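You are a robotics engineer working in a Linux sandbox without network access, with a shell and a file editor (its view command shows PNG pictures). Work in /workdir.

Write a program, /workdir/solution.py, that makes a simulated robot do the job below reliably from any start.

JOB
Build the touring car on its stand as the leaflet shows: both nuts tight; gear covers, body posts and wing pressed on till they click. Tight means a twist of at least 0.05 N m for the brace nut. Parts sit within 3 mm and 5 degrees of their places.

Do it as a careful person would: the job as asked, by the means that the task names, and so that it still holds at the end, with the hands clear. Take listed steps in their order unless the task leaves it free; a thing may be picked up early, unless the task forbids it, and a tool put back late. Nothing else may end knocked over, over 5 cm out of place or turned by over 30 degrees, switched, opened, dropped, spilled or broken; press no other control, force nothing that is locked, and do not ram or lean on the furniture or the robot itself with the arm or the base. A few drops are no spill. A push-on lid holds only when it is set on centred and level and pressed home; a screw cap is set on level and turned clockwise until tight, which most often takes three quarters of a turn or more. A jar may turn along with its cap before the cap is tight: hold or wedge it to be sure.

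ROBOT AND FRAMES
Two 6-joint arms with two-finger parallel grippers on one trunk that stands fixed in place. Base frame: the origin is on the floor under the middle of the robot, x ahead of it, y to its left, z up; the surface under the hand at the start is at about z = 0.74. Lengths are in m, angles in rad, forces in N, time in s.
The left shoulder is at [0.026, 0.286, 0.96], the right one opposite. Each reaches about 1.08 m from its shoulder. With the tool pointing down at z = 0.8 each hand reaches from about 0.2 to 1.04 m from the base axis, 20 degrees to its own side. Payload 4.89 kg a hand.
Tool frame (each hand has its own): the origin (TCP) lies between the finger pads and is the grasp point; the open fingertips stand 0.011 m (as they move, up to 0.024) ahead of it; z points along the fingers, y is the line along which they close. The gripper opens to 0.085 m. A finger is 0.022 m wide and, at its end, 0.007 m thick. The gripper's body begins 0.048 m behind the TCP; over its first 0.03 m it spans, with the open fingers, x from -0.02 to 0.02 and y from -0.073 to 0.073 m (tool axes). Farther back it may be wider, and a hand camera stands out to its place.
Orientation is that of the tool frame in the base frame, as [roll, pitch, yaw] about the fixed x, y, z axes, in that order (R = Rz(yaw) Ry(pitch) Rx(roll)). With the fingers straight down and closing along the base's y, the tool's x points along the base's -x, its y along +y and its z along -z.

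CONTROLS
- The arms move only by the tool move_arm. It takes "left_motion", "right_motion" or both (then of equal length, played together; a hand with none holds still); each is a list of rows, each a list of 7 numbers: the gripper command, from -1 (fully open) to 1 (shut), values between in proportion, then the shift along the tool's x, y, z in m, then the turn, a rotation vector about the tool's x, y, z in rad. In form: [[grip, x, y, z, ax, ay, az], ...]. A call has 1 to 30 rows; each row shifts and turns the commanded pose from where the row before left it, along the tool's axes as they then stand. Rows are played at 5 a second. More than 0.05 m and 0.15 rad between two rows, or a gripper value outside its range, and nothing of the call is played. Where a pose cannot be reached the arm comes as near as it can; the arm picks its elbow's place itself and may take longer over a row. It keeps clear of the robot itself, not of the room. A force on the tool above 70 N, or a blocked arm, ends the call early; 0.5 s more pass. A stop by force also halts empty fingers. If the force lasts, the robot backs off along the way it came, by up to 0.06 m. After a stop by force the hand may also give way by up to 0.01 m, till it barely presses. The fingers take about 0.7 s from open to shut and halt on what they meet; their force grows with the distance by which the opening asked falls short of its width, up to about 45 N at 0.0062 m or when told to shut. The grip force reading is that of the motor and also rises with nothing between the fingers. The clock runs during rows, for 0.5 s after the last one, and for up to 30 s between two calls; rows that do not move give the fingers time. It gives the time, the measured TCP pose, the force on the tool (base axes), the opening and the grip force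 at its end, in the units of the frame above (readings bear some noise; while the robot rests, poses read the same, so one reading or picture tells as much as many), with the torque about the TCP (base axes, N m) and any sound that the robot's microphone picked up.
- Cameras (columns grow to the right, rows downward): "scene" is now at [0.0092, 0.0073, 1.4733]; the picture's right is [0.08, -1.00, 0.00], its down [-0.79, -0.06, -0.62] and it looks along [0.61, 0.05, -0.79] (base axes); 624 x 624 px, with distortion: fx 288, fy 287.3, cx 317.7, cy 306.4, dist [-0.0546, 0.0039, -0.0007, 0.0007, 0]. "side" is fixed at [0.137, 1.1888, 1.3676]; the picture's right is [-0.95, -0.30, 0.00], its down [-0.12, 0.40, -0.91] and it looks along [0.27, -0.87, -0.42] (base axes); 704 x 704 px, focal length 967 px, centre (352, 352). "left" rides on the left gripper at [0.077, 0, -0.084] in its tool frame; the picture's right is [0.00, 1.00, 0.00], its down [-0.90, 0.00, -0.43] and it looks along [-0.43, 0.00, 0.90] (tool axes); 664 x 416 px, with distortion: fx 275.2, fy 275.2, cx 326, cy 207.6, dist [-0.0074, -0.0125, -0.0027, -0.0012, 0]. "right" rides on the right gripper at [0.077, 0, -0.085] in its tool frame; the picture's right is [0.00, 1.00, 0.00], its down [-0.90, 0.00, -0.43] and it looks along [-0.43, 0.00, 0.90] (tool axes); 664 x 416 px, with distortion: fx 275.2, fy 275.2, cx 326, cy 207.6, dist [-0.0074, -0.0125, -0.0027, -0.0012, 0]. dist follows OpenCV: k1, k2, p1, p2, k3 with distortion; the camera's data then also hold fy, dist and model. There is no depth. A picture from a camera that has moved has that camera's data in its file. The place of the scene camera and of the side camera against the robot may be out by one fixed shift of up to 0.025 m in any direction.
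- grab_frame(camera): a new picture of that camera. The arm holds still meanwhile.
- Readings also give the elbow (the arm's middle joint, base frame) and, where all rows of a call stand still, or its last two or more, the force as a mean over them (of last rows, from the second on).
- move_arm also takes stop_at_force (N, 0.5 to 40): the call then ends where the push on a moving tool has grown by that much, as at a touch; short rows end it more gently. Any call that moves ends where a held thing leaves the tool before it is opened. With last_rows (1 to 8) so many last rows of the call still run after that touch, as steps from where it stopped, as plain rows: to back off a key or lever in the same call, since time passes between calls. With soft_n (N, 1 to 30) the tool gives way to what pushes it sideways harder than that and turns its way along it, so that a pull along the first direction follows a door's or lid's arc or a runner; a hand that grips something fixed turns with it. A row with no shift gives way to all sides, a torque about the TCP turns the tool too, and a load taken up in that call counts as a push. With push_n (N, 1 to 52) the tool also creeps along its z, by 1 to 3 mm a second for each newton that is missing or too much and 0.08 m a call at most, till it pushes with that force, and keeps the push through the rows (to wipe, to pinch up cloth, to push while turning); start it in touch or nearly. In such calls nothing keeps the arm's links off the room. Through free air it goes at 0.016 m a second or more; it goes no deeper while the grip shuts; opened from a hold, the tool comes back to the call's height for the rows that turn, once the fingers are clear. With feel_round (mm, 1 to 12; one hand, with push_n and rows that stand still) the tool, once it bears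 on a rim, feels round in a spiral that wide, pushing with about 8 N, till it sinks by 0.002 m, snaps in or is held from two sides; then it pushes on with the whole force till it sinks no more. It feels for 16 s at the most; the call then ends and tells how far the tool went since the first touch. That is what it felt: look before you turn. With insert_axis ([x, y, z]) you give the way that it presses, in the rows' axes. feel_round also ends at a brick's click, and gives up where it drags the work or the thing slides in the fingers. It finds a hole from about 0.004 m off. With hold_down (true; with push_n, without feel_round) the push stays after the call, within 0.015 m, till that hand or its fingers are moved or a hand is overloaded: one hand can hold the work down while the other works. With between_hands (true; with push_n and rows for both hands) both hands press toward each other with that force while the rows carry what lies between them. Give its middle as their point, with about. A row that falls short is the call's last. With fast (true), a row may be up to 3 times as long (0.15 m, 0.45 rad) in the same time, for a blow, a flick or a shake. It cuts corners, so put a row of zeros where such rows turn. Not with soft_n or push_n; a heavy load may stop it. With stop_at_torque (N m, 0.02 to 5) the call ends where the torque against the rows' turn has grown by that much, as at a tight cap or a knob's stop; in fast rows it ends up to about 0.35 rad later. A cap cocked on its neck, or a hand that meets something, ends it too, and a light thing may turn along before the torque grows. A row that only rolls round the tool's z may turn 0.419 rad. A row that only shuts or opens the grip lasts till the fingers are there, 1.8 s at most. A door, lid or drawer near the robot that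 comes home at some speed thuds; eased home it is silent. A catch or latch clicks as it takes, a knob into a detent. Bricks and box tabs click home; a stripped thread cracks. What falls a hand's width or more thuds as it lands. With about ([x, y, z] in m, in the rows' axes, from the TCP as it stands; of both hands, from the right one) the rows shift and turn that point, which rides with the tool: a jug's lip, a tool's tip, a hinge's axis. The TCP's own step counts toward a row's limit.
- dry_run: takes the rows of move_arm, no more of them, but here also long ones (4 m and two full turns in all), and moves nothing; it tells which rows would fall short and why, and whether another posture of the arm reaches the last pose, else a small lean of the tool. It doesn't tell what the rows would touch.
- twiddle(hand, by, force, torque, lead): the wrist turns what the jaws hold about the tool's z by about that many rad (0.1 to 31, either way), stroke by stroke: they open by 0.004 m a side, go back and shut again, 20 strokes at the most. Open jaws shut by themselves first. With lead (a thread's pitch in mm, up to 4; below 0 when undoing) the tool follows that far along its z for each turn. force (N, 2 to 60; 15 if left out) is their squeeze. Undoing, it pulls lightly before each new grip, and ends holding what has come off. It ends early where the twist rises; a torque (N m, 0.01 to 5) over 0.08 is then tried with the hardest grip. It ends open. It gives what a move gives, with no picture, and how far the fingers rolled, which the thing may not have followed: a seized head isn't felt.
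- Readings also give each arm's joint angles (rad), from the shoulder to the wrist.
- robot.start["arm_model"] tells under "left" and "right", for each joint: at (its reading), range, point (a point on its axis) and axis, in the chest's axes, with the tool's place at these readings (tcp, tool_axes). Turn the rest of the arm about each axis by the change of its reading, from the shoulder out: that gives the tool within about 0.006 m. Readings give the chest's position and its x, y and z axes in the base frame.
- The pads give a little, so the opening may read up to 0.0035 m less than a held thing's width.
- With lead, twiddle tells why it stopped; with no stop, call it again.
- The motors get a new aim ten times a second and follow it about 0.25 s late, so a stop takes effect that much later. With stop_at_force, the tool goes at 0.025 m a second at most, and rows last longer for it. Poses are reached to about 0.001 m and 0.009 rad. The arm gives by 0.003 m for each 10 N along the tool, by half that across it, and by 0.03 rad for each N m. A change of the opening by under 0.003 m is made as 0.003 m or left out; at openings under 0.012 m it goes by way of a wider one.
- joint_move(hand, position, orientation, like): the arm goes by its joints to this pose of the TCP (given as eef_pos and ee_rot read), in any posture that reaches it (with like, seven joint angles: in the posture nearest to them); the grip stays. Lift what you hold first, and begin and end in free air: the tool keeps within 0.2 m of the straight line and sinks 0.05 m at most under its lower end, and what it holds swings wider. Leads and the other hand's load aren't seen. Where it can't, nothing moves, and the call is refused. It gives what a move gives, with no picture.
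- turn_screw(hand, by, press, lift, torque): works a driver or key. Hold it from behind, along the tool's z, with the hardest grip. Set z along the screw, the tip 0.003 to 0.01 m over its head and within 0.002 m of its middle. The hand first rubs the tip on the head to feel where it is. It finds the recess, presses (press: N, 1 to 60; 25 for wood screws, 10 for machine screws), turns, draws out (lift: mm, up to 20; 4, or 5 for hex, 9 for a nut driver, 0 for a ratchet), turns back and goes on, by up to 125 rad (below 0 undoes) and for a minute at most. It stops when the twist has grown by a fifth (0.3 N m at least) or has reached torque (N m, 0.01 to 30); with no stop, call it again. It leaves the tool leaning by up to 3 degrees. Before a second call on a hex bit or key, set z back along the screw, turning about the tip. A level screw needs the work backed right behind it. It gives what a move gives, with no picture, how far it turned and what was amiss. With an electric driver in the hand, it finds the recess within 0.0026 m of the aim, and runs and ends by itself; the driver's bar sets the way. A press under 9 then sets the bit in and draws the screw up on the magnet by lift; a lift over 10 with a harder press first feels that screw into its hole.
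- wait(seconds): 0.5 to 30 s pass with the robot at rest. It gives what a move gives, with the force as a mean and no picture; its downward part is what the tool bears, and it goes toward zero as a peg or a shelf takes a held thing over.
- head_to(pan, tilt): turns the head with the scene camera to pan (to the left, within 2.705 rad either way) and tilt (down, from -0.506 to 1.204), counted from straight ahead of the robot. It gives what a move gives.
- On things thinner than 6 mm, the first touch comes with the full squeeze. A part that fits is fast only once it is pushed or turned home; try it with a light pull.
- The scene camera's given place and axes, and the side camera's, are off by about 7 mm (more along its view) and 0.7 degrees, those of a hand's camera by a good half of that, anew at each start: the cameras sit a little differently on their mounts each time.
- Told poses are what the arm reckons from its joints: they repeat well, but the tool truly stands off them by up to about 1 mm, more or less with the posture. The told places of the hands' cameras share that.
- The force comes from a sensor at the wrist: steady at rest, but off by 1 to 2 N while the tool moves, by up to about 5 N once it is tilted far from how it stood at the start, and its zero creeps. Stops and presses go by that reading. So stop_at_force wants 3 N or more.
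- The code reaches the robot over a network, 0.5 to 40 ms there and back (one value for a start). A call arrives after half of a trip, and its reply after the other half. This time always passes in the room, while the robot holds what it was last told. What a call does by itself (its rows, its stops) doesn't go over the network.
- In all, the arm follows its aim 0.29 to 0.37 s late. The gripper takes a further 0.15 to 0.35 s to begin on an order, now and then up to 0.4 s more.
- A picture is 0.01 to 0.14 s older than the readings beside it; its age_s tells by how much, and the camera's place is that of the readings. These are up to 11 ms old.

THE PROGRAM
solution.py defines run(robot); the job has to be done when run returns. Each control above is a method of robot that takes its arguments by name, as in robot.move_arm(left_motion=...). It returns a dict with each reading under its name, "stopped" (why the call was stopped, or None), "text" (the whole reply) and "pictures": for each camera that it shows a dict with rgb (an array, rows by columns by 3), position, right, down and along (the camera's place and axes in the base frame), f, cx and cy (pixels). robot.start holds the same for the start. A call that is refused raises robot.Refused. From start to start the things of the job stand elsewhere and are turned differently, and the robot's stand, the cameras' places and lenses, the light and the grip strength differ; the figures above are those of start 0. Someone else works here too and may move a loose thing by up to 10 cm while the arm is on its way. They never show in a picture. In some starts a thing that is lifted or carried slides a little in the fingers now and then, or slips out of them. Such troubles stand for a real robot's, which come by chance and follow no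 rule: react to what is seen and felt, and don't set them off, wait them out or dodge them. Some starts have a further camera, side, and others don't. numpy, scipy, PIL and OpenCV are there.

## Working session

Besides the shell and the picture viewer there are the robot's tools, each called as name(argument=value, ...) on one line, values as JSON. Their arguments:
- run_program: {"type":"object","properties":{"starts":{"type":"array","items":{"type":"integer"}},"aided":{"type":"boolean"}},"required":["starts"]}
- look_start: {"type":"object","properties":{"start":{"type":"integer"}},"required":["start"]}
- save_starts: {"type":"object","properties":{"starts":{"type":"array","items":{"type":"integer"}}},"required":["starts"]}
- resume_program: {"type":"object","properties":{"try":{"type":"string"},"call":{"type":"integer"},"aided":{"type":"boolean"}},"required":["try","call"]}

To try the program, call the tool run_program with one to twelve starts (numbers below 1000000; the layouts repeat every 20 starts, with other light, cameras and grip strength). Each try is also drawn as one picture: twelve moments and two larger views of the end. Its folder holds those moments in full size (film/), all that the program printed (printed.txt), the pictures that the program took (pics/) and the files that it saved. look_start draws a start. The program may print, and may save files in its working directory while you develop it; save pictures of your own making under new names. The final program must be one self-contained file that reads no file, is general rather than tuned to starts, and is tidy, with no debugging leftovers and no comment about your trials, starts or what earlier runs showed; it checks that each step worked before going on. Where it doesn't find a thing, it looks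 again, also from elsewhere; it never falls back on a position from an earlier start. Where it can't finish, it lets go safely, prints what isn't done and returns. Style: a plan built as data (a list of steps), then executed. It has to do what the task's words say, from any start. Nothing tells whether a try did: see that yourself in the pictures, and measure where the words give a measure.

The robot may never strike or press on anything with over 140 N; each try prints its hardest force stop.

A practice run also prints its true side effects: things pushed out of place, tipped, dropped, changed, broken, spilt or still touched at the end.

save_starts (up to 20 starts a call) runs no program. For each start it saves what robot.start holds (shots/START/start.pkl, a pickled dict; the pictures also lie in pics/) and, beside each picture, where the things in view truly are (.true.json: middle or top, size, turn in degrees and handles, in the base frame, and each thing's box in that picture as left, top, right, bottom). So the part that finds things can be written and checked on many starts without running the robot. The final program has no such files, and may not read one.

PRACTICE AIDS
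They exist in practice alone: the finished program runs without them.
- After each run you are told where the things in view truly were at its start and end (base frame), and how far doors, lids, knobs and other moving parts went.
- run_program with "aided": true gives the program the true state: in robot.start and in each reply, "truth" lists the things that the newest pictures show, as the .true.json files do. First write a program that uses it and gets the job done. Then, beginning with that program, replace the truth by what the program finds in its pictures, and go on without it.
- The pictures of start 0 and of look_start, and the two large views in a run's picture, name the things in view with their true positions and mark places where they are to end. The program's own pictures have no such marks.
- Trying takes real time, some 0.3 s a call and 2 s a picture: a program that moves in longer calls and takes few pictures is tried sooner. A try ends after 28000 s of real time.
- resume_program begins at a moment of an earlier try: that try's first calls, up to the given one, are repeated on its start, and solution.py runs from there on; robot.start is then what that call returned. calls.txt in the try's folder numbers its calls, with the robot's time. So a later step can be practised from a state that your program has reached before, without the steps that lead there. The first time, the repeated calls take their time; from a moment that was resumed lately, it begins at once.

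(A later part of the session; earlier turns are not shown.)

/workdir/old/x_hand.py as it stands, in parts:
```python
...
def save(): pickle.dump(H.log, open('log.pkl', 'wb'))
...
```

run_program(starts=[505,508,510,511,512,513,517,518,516,514])

```text
start 505: the program ran to its end; ended at 1885 s after 810 calls; force stops 0; side effects: none; picture: runs/023_start505/film.png
truly, at the start (base frame, m): drive battery middle [0.568, 0.204, 0.757], turned 178.0 degrees; battery brace middle [0.477, 0.103, 0.754], turned -141.0 degrees; receiver middle [0.617, 0.001, 0.756], turned -169.0 degrees; steering servo middle [0.485, -0.099, 0.764], turned -90.0 degrees; speed control middle [0.502, -0.174, 0.758], turned 116.0 degrees; drive motor middle [0.484, -0.241, 0.765], turned -90.0 degrees; wheel axle middle [0.682, 0.133, 0.778], turned -90.0 degrees; wheel axle middle [0.682, -0.351, 0.778], turned -90.0 degrees; drive shaft middle [0.484, -0.376, 0.769], turned -90.0 degrees; top deck middle [0.552, -0.108, 0.762], turned -90.0 degrees; foam bumper middle [0.549, 0.124, 0.756], turned 0.0 degrees; brace nut middle [0.573, 0.246, 0.754], turned -95.0 degrees; brace nut middle [0.732, -0.469, 0.754], turned -164.0 degrees; gear cover middle [0.649, 0.247, 0.755], turned -60.0 degrees; gear cover middle [0.65, -0.507, 0.747], turned 131.0 degrees; body post middle [0.704, 0.266, 0.746], turned -90.0 degrees
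truly, at the end (base frame, m): drive battery middle [0.647, -0.122, 0.779], turned 90.0 degrees; battery brace middle [0.647, -0.123, 0.795], turned 90.0 degrees; receiver middle [0.647, -0.051, 0.778], turned -89.0 degrees; steering servo middle [0.715, -0.048, 0.786], turned -89.0 degrees; speed control middle [0.715, -0.091, 0.78], turned 90.0 degrees; drive motor middle [0.709, -0.142, 0.79], turned -90.0 degrees; wheel axle middle [0.681, -0.008, 0.79], turned -90.0 degrees; wheel axle middle [0.684, -0.208, 0.79], turned -90.0 degrees; drive shaft middle [0.683, -0.107, 0.79], turned -90.0 degrees; top deck middle [0.682, -0.108, 0.817], turned 90.0 degrees; foam bumper middle [0.681, 0.046, 0.778], turned -89.0 degrees; brace nut middle [0.647, -0.076, 0.799], turned 90.0 degrees; brace nut middle [0.648, -0.168, 0.799], turned 16.0 degrees; gear cover middle [0.681, -0.008, 0.801], turned -89.0 degrees; gear cover middle [0.683, -0.208, 0.801], turned 90.0 degrees; body post middle [0.681, 0.023, 0.83], turned -163.0 degrees
The car is built.

start 508: the program ran to its end; ended at 1981 s after 872 calls; force stops 0; side effects: none; picture: runs/023_start508/film.png
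truly, at the start (base frame, m): drive battery middle [0.523, 0.293, 0.757], turned 0.0 degrees; battery brace middle [0.509, 0.255, 0.754], turned -179.0 degrees; receiver middle [0.652, 0.121, 0.756], turned -28.0 degrees; steering servo middle [0.538, 0.0, 0.764], turned -143.0 degrees; speed control middle [0.648, 0.191, 0.758], turned 88.0 degrees; drive motor middle [0.534, -0.091, 0.765], turned -90.0 degrees; wheel axle middle [0.732, 0.283, 0.778], turned -90.0 degrees; wheel axle middle [0.732, -0.201, 0.778], turned -90.0 degrees; drive shaft middle [0.534, -0.226, 0.769], turned -90.0 degrees; top deck middle [0.602, 0.042, 0.762], turned -90.0 degrees; foam bumper middle [0.6, 0.274, 0.756], turned 0.0 degrees; brace nut middle [0.518, 0.405, 0.754], turned -108.0 degrees; brace nut middle [0.683, -0.356, 0.746], turned -36.0 degrees; gear cover middle [0.578, 0.382, 0.755], turned -71.0 degrees; gear cover middle [0.649, -0.29, 0.755], turned 135.0 degrees; body post middle [0.826, 0.378, 0.754], turned 50.0 degrees
truly, at the end (base frame, m): drive battery middle [0.697, 0.029, 0.779], turned -90.0 degrees; battery brace middle [0.697, 0.029, 0.795], turned 90.0 degrees; receiver middle [0.698, 0.099, 0.778], turned 90.0 degrees; steering servo middle [0.765, 0.101, 0.786], turned -90.0 degrees; speed control middle [0.765, 0.059, 0.78], turned 90.0 degrees; drive motor middle [0.758, 0.008, 0.79], turned -90.0 degrees; wheel axle middle [0.732, 0.143, 0.79], turned -90.0 degrees; wheel axle middle [0.732, -0.058, 0.79], turned -90.0 degrees; drive shaft middle [0.733, 0.043, 0.79], turned -90.0 degrees; top deck middle [0.732, 0.043, 0.817], turned 89.0 degrees; foam bumper middle [0.734, 0.197, 0.778], turned -91.0 degrees; brace nut middle [0.697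, 0.075, 0.799], turned 24.0 degrees; brace nut middle [0.697, -0.017, 0.799], turned 169.0 degrees; gear cover middle [0.733, 0.143, 0.801], turned -90.0 degrees; gear cover middle [0.731, -0.057, 0.801], turned 89.0 degrees; body post middle [0.733, 0.174, 0.83], turned -133.0 degrees
Trying again: the servo is no longer where it was.
Trying again: the axle slipped out of the fingers.
Trying again: the shaft slipped out of the fingers.
The car is built.

start 510: the program ran to its end; ended at 1914 s after 802 calls; force stops 0; side effects: none; picture: runs/023_start510/film.png
truly, at the start (base frame, m): drive battery middle [0.585, 0.232, 0.757], turned -90.0 degrees; battery brace middle [0.587, 0.037, 0.759], turned 74.0 degrees; receiver middle [0.69, -0.038, 0.756], turned -10.0 degrees; steering servo middle [0.702, 0.065, 0.764], turned 173.0 degrees; speed control middle [0.576, -0.064, 0.758], turned 82.0 degrees; drive motor middle [0.584, -0.191, 0.765], turned -90.0 degrees; wheel axle middle [0.782, 0.183, 0.778], turned -90.0 degrees; wheel axle middle [0.782, -0.301, 0.778], turned -90.0 degrees; drive shaft middle [0.584, -0.326, 0.769], turned -90.0 degrees; top deck middle [0.652, -0.058, 0.762], turned -90.0 degrees; foam bumper middle [0.682, 0.26, 0.756], turned 112.0 degrees; brace nut middle [0.521, 0.149, 0.746], turned 50.0 degrees; brace nut middle [0.796, -0.476, 0.746], turned 147.0 degrees; gear cover middle [0.891, 0.309, 0.751], turned 82.0 degrees; gear cover middle [0.727, -0.483, 0.747], turned -88.0 degrees; body post middle [0.715, 0.326, 0.747], turned -17.0 degrees
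truly, at the end (base frame, m): drive battery middle [0.747, -0.072, 0.779], turned 90.0 degrees; battery brace middle [0.747, -0.072, 0.795], turned -90.0 degrees; receiver middle [0.748, -0.001, 0.778], turned 89.0 degrees; steering servo middle [0.815, 0.002, 0.786], turned -90.0 degrees; speed control middle [0.815, -0.041, 0.78], turned 89.0 degrees; drive motor middle [0.809, -0.093, 0.79], turned -91.0 degrees; wheel axle middle [0.782, 0.042, 0.79], turned -90.0 degrees; wheel axle middle [0.782, -0.158, 0.79], turned -91.0 degrees; drive shaft middle [0.782, -0.058, 0.79], turned -91.0 degrees; top deck middle [0.783, -0.058, 0.817], turned 90.0 degrees; foam bumper middle [0.784, 0.097, 0.778], turned -90.0 degrees; brace nut middle [0.747, -0.025, 0.799], turned -129.0 degrees; brace nut middle [0.747, -0.117, 0.799], turned -40.0 degrees; gear cover middle [0.783, 0.042, 0.801], turned 89.0 degrees; gear cover middle [0.781, -0.158, 0.801], turned 89.0 degrees; body post middle [0.783, 0.073, 0.83], turned -86.0 degrees
The car is built.

start 511: the program ran to its end; ended at 1895 s after 811 calls; force stops 0; side effects: none; picture: runs/023_start511/film.png
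truly, at the start (base frame, m): drive battery middle [0.572, 0.353, 0.757], turned -143.0 degrees; battery brace middle [0.565, 0.208, 0.754], turned 152.0 degrees; receiver middle [0.691, 0.156, 0.756], turned -18.0 degrees; steering servo middle [0.551, 0.009, 0.764], turned 57.0 degrees; speed control middle [0.603, -0.015, 0.758], turned -91.0 degrees; drive motor middle [0.584, -0.091, 0.765], turned -90.0 degrees; wheel axle middle [0.782, 0.283, 0.778], turned -90.0 degrees; wheel axle middle [0.782, -0.201, 0.778], turned -90.0 degrees; drive shaft middle [0.584, -0.226, 0.769], turned -90.0 degrees; top deck middle [0.652, 0.042, 0.762], turned -90.0 degrees; foam bumper middle [0.649, 0.274, 0.756], turned 0.0 degrees; brace nut middle [0.891, 0.409, 0.746], turned -102.0 degrees; brace nut middle [0.65, -0.264, 0.754], turned -25.0 degrees; gear cover middle [0.832, 0.364, 0.755], turned -90.0 degrees; gear cover middle [0.761, -0.306, 0.755], turned -172.0 degrees; body post middle [0.545, 0.415, 0.749], turned 11.0 degrees
truly, at the end (base frame, m): drive battery middle [0.747, 0.027, 0.779], turned 90.0 degrees; battery brace middle [0.748, 0.027, 0.795], turned 90.0 degrees; receiver middle [0.747, 0.098, 0.778], turned 90.0 degrees; steering servo middle [0.816, 0.102, 0.786], turned -89.0 degrees; speed control middle [0.816, 0.059, 0.78], turned 90.0 degrees; drive motor middle [0.809, 0.007, 0.79], turned -90.0 degrees; wheel axle middle [0.782, 0.142, 0.79], turned -90.0 degrees; wheel axle middle [0.782, -0.058, 0.79], turned -90.0 degrees; drive shaft middle [0.783, 0.043, 0.79], turned -90.0 degrees; top deck middle [0.783, 0.042, 0.817], turned 90.0 degrees; foam bumper middle [0.782, 0.196, 0.778], turned -89.0 degrees; brace nut middle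 [0.748, -0.018, 0.799], turned 82.0 degrees; brace nut middle [0.748, 0.074, 0.799], turned -13.0 degrees; gear cover middle [0.782, 0.142, 0.801], turned -90.0 degrees; gear cover middle [0.783, -0.058, 0.801], turned 91.0 degrees; body post middle [0.782, 0.173, 0.83], turned -23.0 degrees
Trying again: the receiver is no longer where it was.
The car is built.

start 512: the program ran to its end; ended at 1920 s after 808 calls; force stops 0; side effects: none; picture: runs/023_start512/film.png
truly, at the start (base frame, m): drive battery middle [0.435, 0.282, 0.757], turned -90.0 degrees; battery brace middle [0.407, 0.181, 0.754], turned -70.0 degrees; receiver middle [0.565, 0.095, 0.756], turned 35.0 degrees; steering servo middle [0.462, -0.109, 0.764], turned 27.0 degrees; speed control middle [0.544, 0.035, 0.758], turned -175.0 degrees; drive motor middle [0.437, -0.045, 0.762], turned 4.0 degrees; wheel axle middle [0.632, 0.233, 0.778], turned -90.0 degrees; wheel axle middle [0.632, -0.251, 0.778], turned -90.0 degrees; drive shaft middle [0.434, -0.276, 0.769], turned -90.0 degrees; top deck middle [0.502, -0.008, 0.762], turned -90.0 degrees; foam bumper middle [0.721, 0.063, 0.756], turned -162.0 degrees; brace nut middle [0.634, 0.346, 0.754], turned -43.0 degrees; brace nut middle [0.648, -0.417, 0.746], turned 161.0 degrees; gear cover middle [0.702, 0.346, 0.755], turned -65.0 degrees; gear cover middle [0.515, -0.387, 0.751], turned -179.0 degrees; body post middle [0.537, 0.33, 0.754], turned 55.0 degrees
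truly, at the end (base frame, m): drive battery middle [0.596, -0.021, 0.779], turned 90.0 degrees; battery brace middle [0.597, -0.021, 0.795], turned -90.0 degrees; receiver middle [0.597, 0.05, 0.778], turned -90.0 degrees; steering servo middle [0.665, 0.052, 0.786], turned -91.0 degrees; speed control middle [0.665, 0.01, 0.78], turned -90.0 degrees; drive motor middle [0.658, -0.042, 0.79], turned -90.0 degrees; wheel axle middle [0.632, 0.093, 0.79], turned -90.0 degrees; wheel axle middle [0.631, -0.107, 0.79], turned -90.0 degrees; drive shaft middle [0.632, -0.007, 0.79], turned -90.0 degrees; top deck middle [0.632, -0.007, 0.817], turned 90.0 degrees; foam bumper middle [0.633, 0.148, 0.778], turned -92.0 degrees; brace nut middle [0.597, 0.025, 0.799], turned 143.0 degrees; brace nut middle [0.597, -0.067, 0.799], turned 15.0 degrees; gear cover middle [0.633, 0.093, 0.801], turned -90.0 degrees; gear cover middle [0.631, -0.107, 0.801], turned 89.0 degrees; body post middle [0.633, 0.124, 0.83], turned 136.0 degrees
The car is built.

start 513: the program ran to its end; ended at 2112 s after 886 calls; force stops 0; side effects: none; picture: runs/023_start513/film.png
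truly, at the start (base frame, m): drive battery middle [0.535, 0.332, 0.757], turned -90.0 degrees; battery brace middle [0.535, 0.207, 0.762], turned -90.0 degrees; receiver middle [0.745, 0.218, 0.756], turned 157.0 degrees; steering servo middle [0.507, 0.053, 0.764], turned 114.0 degrees; speed control middle [0.562, 0.055, 0.758], turned 7.0 degrees; drive motor middle [0.534, -0.091, 0.765], turned -90.0 degrees; wheel axle middle [0.732, 0.283, 0.778], turned -90.0 degrees; wheel axle middle [0.732, -0.201, 0.778], turned -90.0 degrees; drive shaft middle [0.534, -0.226, 0.769], turned -90.0 degrees; top deck middle [0.602, 0.042, 0.762], turned -90.0 degrees; foam bumper middle [0.599, 0.274, 0.756], turned 0.0 degrees; brace nut middle [0.77, 0.444, 0.746], turned 173.0 degrees; brace nut middle [0.787, -0.357, 0.746], turned -7.0 degrees; gear cover middle [0.835, 0.391, 0.752], turned 74.0 degrees; gear cover middle [0.723, -0.269, 0.755], turned -2.0 degrees; body post middle [0.465, 0.2, 0.747], turned 43.0 degrees
truly, at the end (base frame, m): drive battery middle [0.697, 0.027, 0.779], turned 91.0 degrees; battery brace middle [0.697, 0.027, 0.795], turned 91.0 degrees; receiver middle [0.696, 0.098, 0.778], turned -89.0 degrees; steering servo middle [0.764, 0.101, 0.786], turned -90.0 degrees; speed control middle [0.765, 0.059, 0.78], turned 91.0 degrees; drive motor middle [0.759, 0.007, 0.79], turned -90.0 degrees; wheel axle middle [0.73, 0.141, 0.79], turned -89.0 degrees; wheel axle middle [0.733, -0.059, 0.79], turned -89.0 degrees; drive shaft middle [0.732, 0.041, 0.79], turned -89.0 degrees; top deck middle [0.732, 0.042, 0.817], turned 91.0 degrees; foam bumper middle [0.73, 0.196, 0.778], turned -89.0 degrees; brace nut middle [0.697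, 0.073, 0.799], turned -106.0 degrees; brace nut middle [0.698, -0.019, 0.799], turned -152.0 degrees; gear cover middle [0.731, 0.142, 0.801], turned 91.0 degrees; gear cover middle [0.733, -0.058, 0.801], turned -89.0 degrees; body post middle [0.73, 0.173, 0.83], turned -78.0 degrees
Trying again: the nut slipped out of the fingers.
The car is built.

start 517: the program ran to its end; ended at 2105 s after 897 calls; force stops 0; side effects: none; picture: runs/023_start517/film.png
truly, at the start (base frame, m): drive battery middle [0.647, 0.355, 0.757], turned 10.0 degrees; battery brace middle [0.517, 0.216, 0.76], turned -114.0 degrees; receiver middle [0.662, -0.074, 0.756], turned -99.0 degrees; steering servo middle [0.535, 0.051, 0.764], turned -90.0 degrees; speed control middle [0.535, -0.01, 0.758], turned -90.0 degrees; drive motor middle [0.534, -0.091, 0.765], turned -90.0 degrees; wheel axle middle [0.732, 0.283, 0.778], turned -90.0 degrees; wheel axle middle [0.732, -0.201, 0.778], turned -90.0 degrees; drive shaft middle [0.534, -0.226, 0.769], turned -90.0 degrees; top deck middle [0.602, 0.042, 0.762], turned -90.0 degrees; foam bumper middle [0.52, 0.308, 0.756], turned 101.0 degrees; brace nut middle [0.658, 0.42, 0.746], turned 32.0 degrees; brace nut middle [0.782, -0.316, 0.754], turned -147.0 degrees; gear cover middle [0.782, 0.364, 0.755], turned -90.0 degrees; gear cover middle [0.693, -0.356, 0.747], turned -158.0 degrees; body post middle [0.721, 0.408, 0.754], turned 142.0 degrees
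truly, at the end (base frame, m): drive battery middle [0.697, 0.027, 0.779], turned 90.0 degrees; battery brace middle [0.697, 0.027, 0.795], turned 90.0 degrees; receiver middle [0.698, 0.098, 0.778], turned 89.0 degrees; steering servo middle [0.765, 0.1, 0.786], turned -91.0 degrees; speed control middle [0.765, 0.058, 0.78], turned -90.0 degrees; drive motor middle [0.758, 0.006, 0.79], turned -90.0 degrees; wheel axle middle [0.732, 0.141, 0.79], turned -90.0 degrees; wheel axle middle [0.731, -0.059, 0.79], turned -91.0 degrees; drive shaft middle [0.732, 0.041, 0.79], turned -91.0 degrees; top deck middle [0.732, 0.041, 0.817], turned -91.0 degrees; foam bumper middle [0.733, 0.196, 0.778], turned -91.0 degrees; brace nut middle [0.697, 0.073, 0.799], turned 12.0 degrees; brace nut middle [0.697, -0.019, 0.799], turned 66.0 degrees; gear cover middle [0.733, 0.141, 0.801], turned -91.0 degrees; gear cover middle [0.731, -0.059, 0.801], turned 89.0 degrees; body post middle [0.733, 0.172, 0.83], turned 24.0 degrees
Trying again: the axle slipped out of the fingers.
Trying again: the fingers did not close well on the post.
The car is built.

start 518: the program ran to its end; ended at 1959 s after 834 calls; force stops 0; side effects: none; picture: runs/023_start518/film.png
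truly, at the start (base frame, m): drive battery middle [0.435, 0.382, 0.757], turned -90.0 degrees; battery brace middle [0.411, 0.232, 0.754], turned 53.0 degrees; receiver middle [0.588, -0.068, 0.756], turned -49.0 degrees; steering servo middle [0.546, 0.14, 0.764], turned -103.0 degrees; speed control middle [0.435, 0.04, 0.758], turned -90.0 degrees; drive motor middle [0.434, -0.041, 0.765], turned -90.0 degrees; wheel axle middle [0.632, 0.333, 0.778], turned -90.0 degrees; wheel axle middle [0.632, -0.151, 0.778], turned -90.0 degrees; drive shaft middle [0.434, -0.176, 0.769], turned -90.0 degrees; top deck middle [0.502, 0.092, 0.762], turned -90.0 degrees; foam bumper middle [0.5, 0.324, 0.756], turned 0.0 degrees; brace nut middle [0.387, 0.465, 0.746], turned 73.0 degrees; brace nut middle [0.677, -0.318, 0.746], turned -128.0 degrees; gear cover middle [0.642, 0.433, 0.755], turned 53.0 degrees; gear cover middle [0.472, -0.309, 0.747], turned -7.0 degrees; body post middle [0.541, 0.438, 0.754], turned 101.0 degrees
truly, at the end (base frame, m): drive battery middle [0.597, 0.076, 0.779], turned 90.0 degrees; battery brace middle [0.598, 0.076, 0.795], turned 90.0 degrees; receiver middle [0.597, 0.147, 0.778], turned 90.0 degrees; steering servo middle [0.665, 0.15, 0.786], turned -90.0 degrees; speed control middle [0.665, 0.107, 0.78], turned -90.0 degrees; drive motor middle [0.659, 0.055, 0.79], turned -90.0 degrees; wheel axle middle [0.632, 0.19, 0.79], turned -90.0 degrees; wheel axle middle [0.632, -0.01, 0.79], turned -90.0 degrees; drive shaft middle [0.633, 0.091, 0.79], turned -90.0 degrees; top deck middle [0.633, 0.091, 0.817], turned 90.0 degrees; foam bumper middle [0.632, 0.245, 0.778], turned -90.0 degrees; brace nut middle [0.597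, 0.122, 0.799], turned 63.0 degrees; brace nut middle [0.597, 0.03, 0.799], turned 78.0 degrees; gear cover middle [0.632, 0.191, 0.801], turned 90.0 degrees; gear cover middle [0.633, -0.009, 0.801], turned -90.0 degrees; body post middle [0.632, 0.222, 0.83], turned 164.0 degrees
The car is built.

start 516: the program ran to its end; ended at 2034 s after 845 calls; force stops 0; side effects: none; picture: runs/023_start516/film.png
truly, at the start (base frame, m): drive battery middle [0.485, 0.182, 0.757], turned -90.0 degrees; battery brace middle [0.459, 0.048, 0.758], turned 153.0 degrees; receiver middle [0.757, -0.11, 0.756], turned -153.0 degrees; steering servo middle [0.462, -0.093, 0.764], turned 80.0 degrees; speed control middle [0.731, 0.085, 0.758], turned -7.0 degrees; drive motor middle [0.484, -0.241, 0.765], turned -90.0 degrees; wheel axle middle [0.673, 0.229, 0.778], turned -89.0 degrees; wheel axle middle [0.731, -0.375, 0.778], turned -2.0 degrees; drive shaft middle [0.485, -0.376, 0.769], turned -90.0 degrees; top deck middle [0.552, -0.108, 0.762], turned -90.0 degrees; foam bumper middle [0.549, 0.124, 0.756], turned 0.0 degrees; brace nut middle [0.534, 0.249, 0.754], turned 101.0 degrees; brace nut middle [0.581, -0.484, 0.746], turned 30.0 degrees; gear cover middle [0.786, 0.237, 0.753], turned -165.0 degrees; gear cover middle [0.654, -0.497, 0.751], turned 93.0 degrees; body post middle [0.479, 0.246, 0.754], turned 70.0 degrees
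truly, at the end (base frame, m): drive battery middle [0.647, -0.123, 0.779], turned 90.0 degrees; battery brace middle [0.648, -0.123, 0.795], turned -90.0 degrees; receiver middle [0.647, -0.052, 0.778], turned -90.0 degrees; steering servo middle [0.715, -0.05, 0.786], turned -91.0 degrees; speed control middle [0.716, -0.092, 0.78], turned 90.0 degrees; drive motor middle [0.708, -0.144, 0.79], turned -90.0 degrees; wheel axle middle [0.684, -0.008, 0.79], turned -90.0 degrees; wheel axle middle [0.682, -0.209, 0.79], turned 90.0 degrees; drive shaft middle [0.683, -0.109, 0.79], turned -90.0 degrees; top deck middle [0.682, -0.109, 0.817], turned 90.0 degrees; foam bumper middle [0.683, 0.045, 0.778], turned -91.0 degrees; brace nut middle [0.648, -0.077, 0.799], turned -106.0 degrees; brace nut middle [0.647, -0.169, 0.799], turned -94.0 degrees; gear cover middle [0.683, -0.009, 0.801], turned -91.0 degrees; gear cover middle [0.682, -0.209, 0.801], turned -91.0 degrees; body post middle [0.683, 0.022, 0.83], turned 81.0 degrees
Trying again: the fingers did not close well on the bumper.
Trying again: the bumper slipped out of the fingers.
The car is built.

start 514: the program ran to its end; ended at 1888 s after 815 calls; force stops 0; side effects: none; picture: runs/023_start514/film.png
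truly, at the start (base frame, m): drive battery middle [0.535, 0.182, 0.757], turned -90.0 degrees; battery brace middle [0.557, 0.036, 0.758], turned 106.0 degrees; receiver middle [0.653, -0.195, 0.756], turned 100.0 degrees; steering servo middle [0.518, -0.149, 0.764], turned 26.0 degrees; speed control middle [0.64, 0.037, 0.758], turned -82.0 degrees; drive motor middle [0.534, -0.241, 0.765], turned -90.0 degrees; wheel axle middle [0.732, 0.133, 0.778], turned -90.0 degrees; wheel axle middle [0.687, -0.338, 0.778], turned 89.0 degrees; drive shaft middle [0.534, -0.376, 0.769], turned -90.0 degrees; top deck middle [0.602, -0.108, 0.762], turned -90.0 degrees; foam bumper middle [0.59, 0.165, 0.756], turned 161.0 degrees; brace nut middle [0.584, 0.247, 0.754], turned -143.0 degrees; brace nut middle [0.706, -0.531, 0.746], turned 2.0 degrees; gear cover middle [0.768, 0.255, 0.755], turned -38.0 degrees; gear cover middle [0.77, -0.528, 0.747], turned 152.0 degrees; body post middle [0.472, 0.256, 0.746], turned -154.0 degrees
truly, at the end (base frame, m): drive battery middle [0.697, -0.121, 0.779], turned 90.0 degrees; battery brace middle [0.698, -0.121, 0.795], turned -91.0 degrees; receiver middle [0.698, -0.051, 0.778], turned -91.0 degrees; steering servo middle [0.765, -0.048, 0.786], turned -90.0 degrees; speed control middle [0.765, -0.091, 0.78], turned -91.0 degrees; drive motor middle [0.758, -0.143, 0.79], turned -91.0 degrees; wheel axle middle [0.733, -0.008, 0.79], turned -91.0 degrees; wheel axle middle [0.731, -0.207, 0.79], turned 89.0 degrees; drive shaft middle [0.732, -0.107, 0.79], turned -91.0 degrees; top deck middle [0.732, -0.108, 0.817], turned 89.0 degrees; foam bumper middle [0.734, 0.047, 0.778], turned -91.0 degrees; brace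 nut middle [0.697, -0.075, 0.799], turned -105.0 degrees; brace nut middle [0.697, -0.167, 0.799], turned -170.0 degrees; gear cover middle [0.733, -0.007, 0.801], turned 90.0 degrees; gear cover middle [0.731, -0.207, 0.801], turned 89.0 degrees; body post middle [0.733, 0.024, 0.83], turned 168.0 degrees
The car is built.
```

```bash
cd /workdir && for d in runs/023_start*; do echo == $d; grep -c snap $d/notes.txt; grep -E "twiddle.*True" $d/notes.txt | cut -c1-150; grep -E "seated" $d/notes.txt | tail -4 | cut -c1-150; grep -E "  car " $d/notes.txt | tail -2; tail -1 $d/notes.txt; done
```

```text
== runs/023_start505
3
 153   469     twiddle 5.34 True (: 4 stopped: the twist at the wrist rose to the torque asked for)
 191   702     twiddle 6.32 True (: 6 stopped: the twist at the wrist rose to the torque asked for)
 629  1529     seated (([0.8 -0.7 0.1] 0.75 0.45 0.82) ([0.8 -0.7 0.1] 0.75 0.45 0.82) ([0.8 -0.7 0.1] 0.75 0.45 0.82))
 694  1653     seated (([-0.3 0.3 -0.0] 0.31 0.58 0.82) ([-0.3 0.3 -0.0] 0.31 0.58 0.82) ([-0.3 0.3 -0.0] 0.22 0.57 0.82))
 748  1756     seated (([0.0 0.1 0.1] 0.34 0.60 0.85) ([0.0 0.1 0.1] 0.34 0.60 0.85) ([-0.0 2.0 -0.0] 0.38 0.48 0.85))
 802  1863     seated (([0.4 0.1 0.1] 0.79 0.51 0.86) ([0.4 0.1 0.1] 0.79 0.51 0.86) ([0.4 0.0 0.1] 0.80 0.51 0.86))
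 790  1842     car [-0.5 -0.9 0.9] [-0.2 -0.1 0.2] 0.39 450
 802  1863     car [-0.4 -0.2 -0.3] [-0.1 0.2 0.2] 0.39 1553
 810  1885 cpu 130.0 real 3199.9
== runs/023_start508
3
 152   442     twiddle 1.85 True (: 3 stopped: the twist at the wrist rose to the torque asked for)
 191   668     twiddle 6.32 True (: 5 stopped: the twist at the wrist rose to the torque asked for)
 699  1638     seated (([-0.2 0.1 -0.3] 0.42 0.50 0.75) ([-0.2 0.1 -0.3] 0.42 0.50 0.75) ([-0.1 0.1 -0.2] 0.45 0.49 0.75))
 760  1756     seated (([-0.0 -0.1 -0.2] 0.61 0.51 0.75) ([-0.0 -0.1 -0.2] 0.60 0.51 0.75) ([-0.0 -0.1 -0.2] 0.62 0.51 0.75))
 811  1857     seated (([-0.3 0.3 0.4] 0.34 0.61 0.86) ([-0.3 0.3 0.4] 0.34 0.61 0.86) ([-1.0 0.6 -1.0] 4.10 0.51 0.85))
 864  1959     seated (([-0.1 0.1 0.2] 0.84 0.50 0.85) ([-0.1 0.1 0.2] 0.84 0.50 0.85) ([-0.1 0.1 0.2] 0.92 0.51 0.85))
 852  1938     car [-0.4 -0.2 0.8] [-0.1 -0.1 0.3] 0.44 476
 864  1959     car [-0.3 -0.4 -0.1] [-0.4 0.3 0.1] 0.40 1655
 872  1981 cpu 147.4 real 3360.6
== runs/023_start510
3
 155   478     twiddle 6.30 True (: 5 stopped: the twist at the wrist rose to the torque asked for)
 196   719     twiddle 6.65 True (: 6 stopped: the twist at the wrist rose to the torque asked for)
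 616  1539     seated (([0.4 0.4 0.0] 0.52 0.50 0.69) ([0.4 0.4 0.0] 0.52 0.50 0.69) ([0.4 0.4 0.1] 0.53 0.50 0.69))
 682  1671     seated (([0.0 0.2 0.3] 0.14 0.55 0.75) ([0.0 0.2 0.3] 0.13 0.55 0.75) ([0.0 0.2 0.3] 0.15 0.56 0.75))
 735  1774     seated (([0.1 -0.0 0.8] 0.42 0.61 0.86) ([0.1 -0.0 0.8] 0.42 0.61 0.86) ([0.1 -0.0 0.8] 0.42 0.61 0.86))
 794  1891     seated (([-0.5 0.2 0.6] 1.12 0.57 0.78) ([-0.5 0.2 0.6] 1.12 0.57 0.78) ([-0.5 0.2 0.6] 1.14 0.57 0.78))
 779  1866     car [0.0 -0.6 1.2] [-0.0 -0.0 0.4] 0.43 513
 794  1891     car [0.2 0.1 0.0] [-0.0 0.1 0.2] 0.45 1714
 802  1914 cpu 135.1 real 3136.1
== runs/023_start511
3
 155   447     twiddle 2.27 True (: 3 stopped: the twist at the wrist rose to the torque asked for)
 195   667     twiddle 5.36 True (: 4 stopped: the twist at the wrist rose to the torque asked for)
 629  1526     seated (([0.8 -0.2 -0.0] 0.47 0.59 0.76) ([0.8 -0.2 -0.1] 0.44 0.59 0.77) ([0.8 -0.2 -0.0] 0.50 0.59 0.76))
 697  1667     seated (([-0.4 -0.1 0.2] 0.57 0.45 0.82) ([-0.4 -0.1 0.2] 0.57 0.45 0.82) ([-0.4 -0.1 0.2] 0.52 0.45 0.82))
 747  1764     seated (([0.2 0.3 0.9] 0.70 0.56 0.88) ([0.2 0.3 0.9] 0.71 0.56 0.88) ([0.2 2.2 0.9] 0.68 0.47 0.86))
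 803  1874     seated (([-0.5 -0.4 0.1] 1.35 0.53 0.87) ([-0.5 -0.4 0.1] 1.35 0.53 0.87) ([-0.6 -0.4 0.2] 1.35 0.53 0.87))
 788  1848     car [0.0 -0.5 0.2] [-0.2 0.1 0.3] 0.51 484
 803  1874     car [0.6 -0.5 0.1] [-0.1 -0.3 -0.0] 0.46 1946
 811  1895 cpu 131.9 real 3246.7
== runs/023_start512
3
 155   452     twiddle 5.34 True (: 4 stopped: the twist at the wrist rose to the torque asked for)
 196   681     twiddle 6.30 True (: 5 stopped: the twist at the wrist rose to the torque asked for)
 631  1560     seated (([0.3 -0.5 0.6] 0.34 0.57 0.67) ([0.3 -0.5 0.6] 0.34 0.57 0.67) ([0.3 -0.5 0.6] 0.34 0.57 0.67))
 695  1690     seated (([-0.3 -0.4 0.4] 0.18 0.55 0.78) ([-0.3 -0.4 0.4] 0.18 0.55 0.78) ([-0.3 -0.4 0.4] 0.17 0.55 0.78))
 744  1787     seated (([0.2 -0.3 0.5] 0.38 0.61 0.83) ([0.2 -0.3 0.5] 0.38 0.61 0.83) ([0.2 -2.2 0.5] 0.39 0.48 0.80))
 800  1898     seated (([-0.3 0.2 0.0] 1.79 0.53 0.85) ([-0.3 0.2 0.0] 1.79 0.53 0.85) ([-0.3 0.2 0.0] 1.80 0.53 0.84))
 787  1874     car [0.2 0.0 0.8] [-0.0 -0.0 0.2] 0.49 468
 800  1898     car [0.2 -0.2 -0.2] [-0.3 0.0 0.0] 0.46 1639
 808  1920 cpu 135.8 real 3355.8
== runs/023_start513
3
 213   596     twiddle 1.80 True (: 3 stopped: the twist at the wrist rose to the torque asked for)
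 256   831     twiddle 6.39 True (: 5 stopped: the twist at the wrist rose to the torque asked for)
 710  1753     seated (([0.2 -0.5 0.1] 0.79 0.46 0.79) ([0.2 -0.5 0.1] 0.83 0.45 0.79) ([0.2 -0.5 0.2] 0.78 0.45 0.79))
 771  1877     seated (([0.2 -0.3 0.3] 0.62 0.58 0.81) ([0.2 -0.3 0.3] 0.62 0.58 0.81) ([0.2 -0.4 0.4] 0.82 0.58 0.81))
 822  1980     seated (([0.2 -0.2 0.3] 0.35 0.60 0.88) ([0.2 -0.2 0.3] 0.35 0.60 0.88) ([0.5 0.2 1.4] 1.83 0.44 0.87))
 878  2091     seated (([-0.3 0.3 0.3] 0.76 0.49 0.86) ([-0.3 0.3 0.3] 0.76 0.49 0.86) ([-0.3 0.3 0.3] 0.75 0.49 0.86))
 863  2064     car [-0.0 -0.6 1.0] [-0.2 0.0 0.4] 0.41 515
 878  2091     car [0.2 0.0 -0.5] [0.0 0.2 0.1] 0.37 1570
 886  2112 cpu 154.0 real 3769.2
== runs/023_start514
3
 158   467     twiddle 1.83 True (: 3 stopped: the twist at the wrist rose to the torque asked for)
 199   698     twiddle 6.68 True (: 5 stopped: the twist at the wrist rose to the torque asked for)
 636  1535     seated (([0.5 -0.1 0.3] 0.12 0.51 0.69) ([0.5 -0.1 0.3] 0.10 0.51 0.69) ([0.5 -0.1 0.3] 0.13 0.51 0.69))
 698  1654     seated (([-0.3 -0.5 0.4] 0.14 0.53 0.74) ([-0.3 -0.5 0.4] 0.17 0.53 0.74) ([-0.3 -0.5 0.4] 0.10 0.53 0.74))
 749  1752     seated (([-0.0 -0.5 0.4] 0.41 0.60 0.76) ([-0.0 -0.5 0.4] 0.41 0.60 0.76) ([0.0 -2.4 0.5] 0.56 0.47 0.74))
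 806  1864     seated (([-0.5 0.1 0.6] 1.03 0.51 0.85) ([-0.5 0.1 0.6] 1.03 0.51 0.85) ([-0.5 0.1 0.6] 1.08 0.51 0.85))
 790  1836     car [-0.2 -0.7 0.2] [-0.1 -0.0 0.1] 0.47 541
 806  1864     car [-0.3 -0.1 -0.2] [-0.2 0.2 0.2] 0.43 1674
 815  1888 cpu 139.5 real 3097.6
== runs/023_start516
3
 155   486     twiddle 2.18 True (: 3 stopped: the twist at the wrist rose to the torque asked for)
 221   773     twiddle 6.60 True (: 5 stopped: the twist at the wrist rose to the torque asked for)
 627  1579     seated (([-0.4 -0.7 -0.8] 0.08 0.52 0.79) ([-0.3 -0.7 -0.8] 0.08 0.52 0.79) ([-0.3 -0.7 -0.8] 0.08 0.52 0.78))
 689  1700     seated (([-0.3 0.2 0.3] 0.11 0.52 0.78) ([-0.3 0.2 0.3] 0.11 0.52 0.78) ([-0.3 0.2 0.3] 0.09 0.52 0.79))
 739  1802     seated (([-0.4 -0.2 0.3] 0.33 0.58 0.84) ([-0.4 -0.2 0.3] 0.33 0.58 0.84) ([-0.4 -0.2 0.3] 0.33 0.58 0.84))
 837  2010     seated (([-0.4 -0.1 0.2] 0.87 0.54 0.74) ([-0.4 -0.1 0.2] 0.87 0.54 0.74) ([-0.4 -0.1 0.2] 0.87 0.54 0.74))
 825  1987     car [0.2 -1.8 -0.1] [-0.5 -0.2 0.1] 0.30 458
 837  2010     car [0.2 0.5 -0.3] [0.8 0.4 -0.2] 0.39 1984
 845  2034 cpu 144.6 real 3457.9
== runs/023_start517
3
 155   467     twiddle 2.18 True (: 3 stopped: the twist at the wrist rose to the torque asked for)
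 193   699     twiddle 6.30 True (: 5 stopped: the twist at the wrist rose to the torque asked for)
 635  1568     seated (([0.2 -0.4 0.3] 0.52 0.58 0.67) ([0.2 -0.4 0.3] 0.52 0.58 0.67) ([0.2 -0.4 0.3] 0.51 0.58 0.67))
 753  1809     seated (([-0.5 0.1 0.3] 0.10 0.55 0.73) ([-0.5 0.1 0.3] 0.10 0.55 0.73) ([-0.5 0.1 0.3] 0.08 0.55 0.73))
 805  1912     seated (([0.3 0.1 0.4] 0.49 0.56 0.87) ([0.3 0.1 0.4] 0.49 0.56 0.87) ([0.7 0.4 2.0] 3.09 0.42 0.85))
 889  2083     seated (([-0.4 0.2 0.6] 0.64 0.55 0.78) ([-0.4 0.2 0.6] 0.64 0.55 0.78) ([-0.4 0.2 0.6] 0.64 0.55 0.78))
 874  2056     car [-0.4 -1.5 -0.3] [-0.2 0.0 0.2] 0.47 518
 889  2083     car [0.1 -0.2 -0.3] [0.1 0.1 0.1] 0.45 1669
 897  2105 cpu 166.6 real 3649.8
== runs/023_start518
3
 179   506     twiddle 1.81 True (: 3 stopped: the twist at the wrist rose to the torque asked for)
 217   734     twiddle 6.84 True (: 5 stopped: the twist at the wrist rose to the torque asked for)
 652  1586     seated (([0.3 0.2 -0.4] 0.56 0.51 0.76) ([0.3 0.2 -0.4] 0.56 0.51 0.76) ([0.4 0.2 -0.4] 0.58 0.51 0.76))
 720  1730     seated (([-0.5 -0.1 0.4] 0.25 0.61 0.73) ([-0.6 -0.1 0.5] 0.27 0.61 0.73) ([-0.5 -0.1 0.4] 0.26 0.61 0.73))
 769  1828     seated (([0.4 0.2 1.1] 1.32 0.64 0.86) ([0.4 0.2 1.1] 1.32 0.64 0.86))
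 826  1938     seated (([-0.3 -0.1 -0.4] 0.65 0.50 0.83) ([-0.3 -0.1 -0.4] 0.65 0.50 0.83) ([-0.3 -0.1 -0.4] 0.65 0.50 0.83))
 811  1912     car [0.1 -0.8 1.4] [-0.1 -0.0 -0.1] 0.47 512
 826  1938     car [-0.4 -0.1 0.1] [-0.0 0.2 0.3] 0.43 1566
 834  1959 cpu 139.7 real 3439.7
```

```bash
cd /workdir && cat tmp/st3.py; ls runs/023_start505 runs/023_start505/film; ls runs/023_start505/pics | tail -5
```

```text
import re,sys,glob,collections
rows=collections.defaultdict(list)
for f in sorted(glob.glob(f'runs/{sys.argv[1]}_*/notes.txt')):
    name=None; L=open(f).read().split('\n')
    for i,l in enumerate(L):
        m=re.match(r'\s*\d+\s+\d+ (\w+) \(',l)
        if m: name=m.group(1)
        m=re.match(r'\s*(\d+)\s+(\d+)\s+down (\S+) off \[.*?\] \[(.*?)\]',l)
        if m:
            s=f"{f[-13:-10]}:{float(m.group(3)):.1f}"
            n=re.match(r'\s*\d+\s+(\d+)\s+feel (\d) \d \[(.*?)\] \[(.*?)\] \( \[(.*?)\]',L[i+1]) or re.match(r'\s*\d+\s+(\d+)\s+feel (\d) \d \[(.*?)\] \[(.*?)\] \( \[(.*?)\]',L[i+2])
            if n:
                d=[float(x) for x in n.group(3).split()]; t=[1000*float(x) for x in n.group(5).split(',')]
                s+=f"→{float(m.group(3))+d[2]:.1f}(t{float(m.group(3))+d[2]-t[2]:.1f} {int(n.group(1))-int(m.group(2))}s {(t[0]**2+t[1]**2)**.5:.1f}mm)"
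            rows[name].append(s)
for k,v in rows.items(): print(k,' '.join(v)); print()
runs/023_start505:
calls.txt
film
film.png
log.pkl
notes.txt
pics
printed.txt
solution.py

runs/023_start505/film:
00_0s.png
01_53s.png
02_86s.png
03_164s.png
04_225s.png
05_368s.png
06_522s.png
07_823s.png
08_1016s.png
09_1394s.png
10_1631s.png
11_1885s.png
856_left.png
858_left.json
858_left.png
860_left.json
860_left.png
```

```bash
cd /workdir && for d in runs/023_start*; do echo == $d $(grep snap $d/notes.txt | grep -o "snap" | wc -l); grep snap $d/notes.txt | sed 's/.*(\(.*heard\)/\1/' | cut -c1-200; done; grep -h -A2 " down " runs/023_start505/notes.txt | grep -E "down|bear|feel" | cut -c1-160
```

```text
== runs/023_start505 5
heard: snap, snap)
heard: snap, snap)
heard: snap)
== runs/023_start508 5
heard: snap, snap)
heard: snap, snap)
heard: snap)
== runs/023_start510 5
heard: snap, snap)
heard: snap, snap)
heard: snap)
== runs/023_start511 5
heard: snap, snap)
heard: snap, snap)
heard: snap)
== runs/023_start512 5
heard: snap, snap)
heard: snap, snap)
heard: snap)
== runs/023_start513 5
heard: snap, snap)
heard: snap, snap)
heard: snap)
== runs/023_start514 5
heard: snap, snap)
heard: snap, snap)
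heard: snap)
== runs/023_start516 5
heard: snap, snap)
heard: snap, snap)
heard: snap)
== runs/023_start517 5
heard: snap, snap)
heard: snap, snap)
heard: snap)
== runs/023_start518 5
heard: snap, snap)
heard: snap, snap)
heard: snap)
  76   170     down 4.83 off [0.2 -0.2 0.1] [0.1 -0.2] [0.4 1.0 -0.5] 30.0
  77   172     bear 6 8 [-0.1 -0.1 -2.6] [-0.5 0.3 4.5] ()
  78   188     feel 3 8 [-0.6 3.0 -1.4] [0.5 -1.4 6.0] ( [-0.0007, 0.0032, -0.0014])
 110   247     down 0.21 off [0.1 0.0 0.1] [0.3 0.4] [0.0 -0.1 0.3] 8.10
 141   304     down -0.64 off [0.3 0.0 -0.0] [0.5 -0.0] [1.3 -0.6 0.0] 16.0
 179   519     down -0.09 off [0.2 -0.1 -0.1] [0.8 0.1] [0.2 0.8 0.4] 16.0
 215   745     down -0.07 off [-0.2 -0.6 0.1] [-0.4 0.0] [0.1 1.2 0.7] 26.0
 245   795     down 0.21 off [-0.2 0.1 -0.1] [-0.1 0.7] [-0.4 0.9 1.1] 31.9
 280   866     down 5.83 off [0.1 -0.0 0.1] [-0.3 0.1] [-0.3 0.7 0.6] 26.0
 281   868     bear 7 8 [0.6 -0.6 -5.2] [-1.1 -0.6 4.2] ()
 313   931     down -0.13 off [0.2 0.2 -0.1] [0.0 0.3] [-0.2 1.2 0.3] 54.0
 346   989     down 2.33 off [0.3 -0.0 0.1] [-0.0 0.1] [0.5 -1.4 -1.7] 5.90
 347   990     bear 5 8 [0.2 -0.1 -3.6] [0.4 0.0 5.2] ()
 381  1051     down -0.22 off [-0.2 -0.1 -0.2] [0.4 0.6] [-0.2 1.2 0.3] 5.60
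 413  1111     down -0.09 off [-0.0 -0.0 -0.2] [-0.1 0.4] [0.3 1.0 1.6] 5.60
 444  1168     down 0.10 off [0.1 0.1 -0.1] [0.4 0.4] [0.6 0.0 0.4] 39.5
 478  1230     down 5.75 off [-0.1 0.3 -0.1] [-0.2 -0.1] [-0.3 1.9 0.2] 39.5
 479  1232     bear 7 8 [-0.1 0.2 -3.7] [-0.8 3.0 5.7] ()
 528  1327     down 0.73 off [-0.2 0.2 -0.2] [-0.3 -0.3] [-0.5 0.5 1.1] 10.1
 618  1509     down 5.49 off [-0.0 0.1 0.1] [-0.0 -0.0] [0.9 -0.3 0.2] 12.9
 619  1512     bear 8 5 [0.1 0.1 -0.1] [-0.1 0.2 4.6] ()
 620  1515     feel 3 5 [-0.2 0.3 -7.1] [0.6 0.6 3.6] ( [-0.0002, 0.0004, -0.0069]  it sank and bears again, or is held from two side)
 683  1635     down 5.64 off [0.1 -0.2 0.1] [0.1 0.3] [0.0 0.9 0.8] 12.9
 684  1638     bear 8 5 [0.0 -0.3 -7.0] [-0.5 0.6 2.8] ()
 735  1735     down 8.55 off [-0.0 0.1 0.1] [-0.3 -0.1] [-0.1 1.3 0.2] 30.0
 736  1737     bear 10 5 [-0.1 0.0 -0.5] [-0.5 1.2 4.5] ()
 737  1740     feel 3 5 [-0.7 0.5 -7.3] [-0.6 0.8 2.9] ( [-0.0006, 0.0002, -0.0072]  it sank and bears again, or is held from two side)
 792  1845     down 17.5 off [-0.1 -0.2 -0.2] [-0.4 -0.1] [1.2 -1.1 0.1] 19.3
 793  1849     bear 16 5 [0.0 0.1 -10.1] [1.9 0.2 2.0] ()
```

```bash
cd /workdir && cat > tmp/ends.py <<'E'
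import sys,glob,os,re
from PIL import Image, ImageDraw
run=sys.argv[1]; back=int(sys.argv[2]) if len(sys.argv)>2 else 3
ds=sorted(glob.glob(f'runs/{run}_*'))
ims=[]
for d in ds:
    p=sorted(glob.glob(d+'/pics/*.png'),key=lambda f:int(os.path.basename(f).split('_')[0]))[-back]
    im=Image.open(p).convert('RGB').crop((110,40,560,300)).resize((675,390),Image.LANCZOS); ImageDraw.Draw(im).text((4,4),d[-3:],fill=(255,255,0)); ims.append(im)
W=3; H=(len(ims)+W-1)//W
o=Image.new('RGB',(675*W,390*H))
for i,im in enumerate(ims): o.paste(im,(675*(i%W),390*(i//W)))
o.save('tmp/a.png')
E
python tmp/ends.py 023 3 && echo ok
```

```text
ok
```

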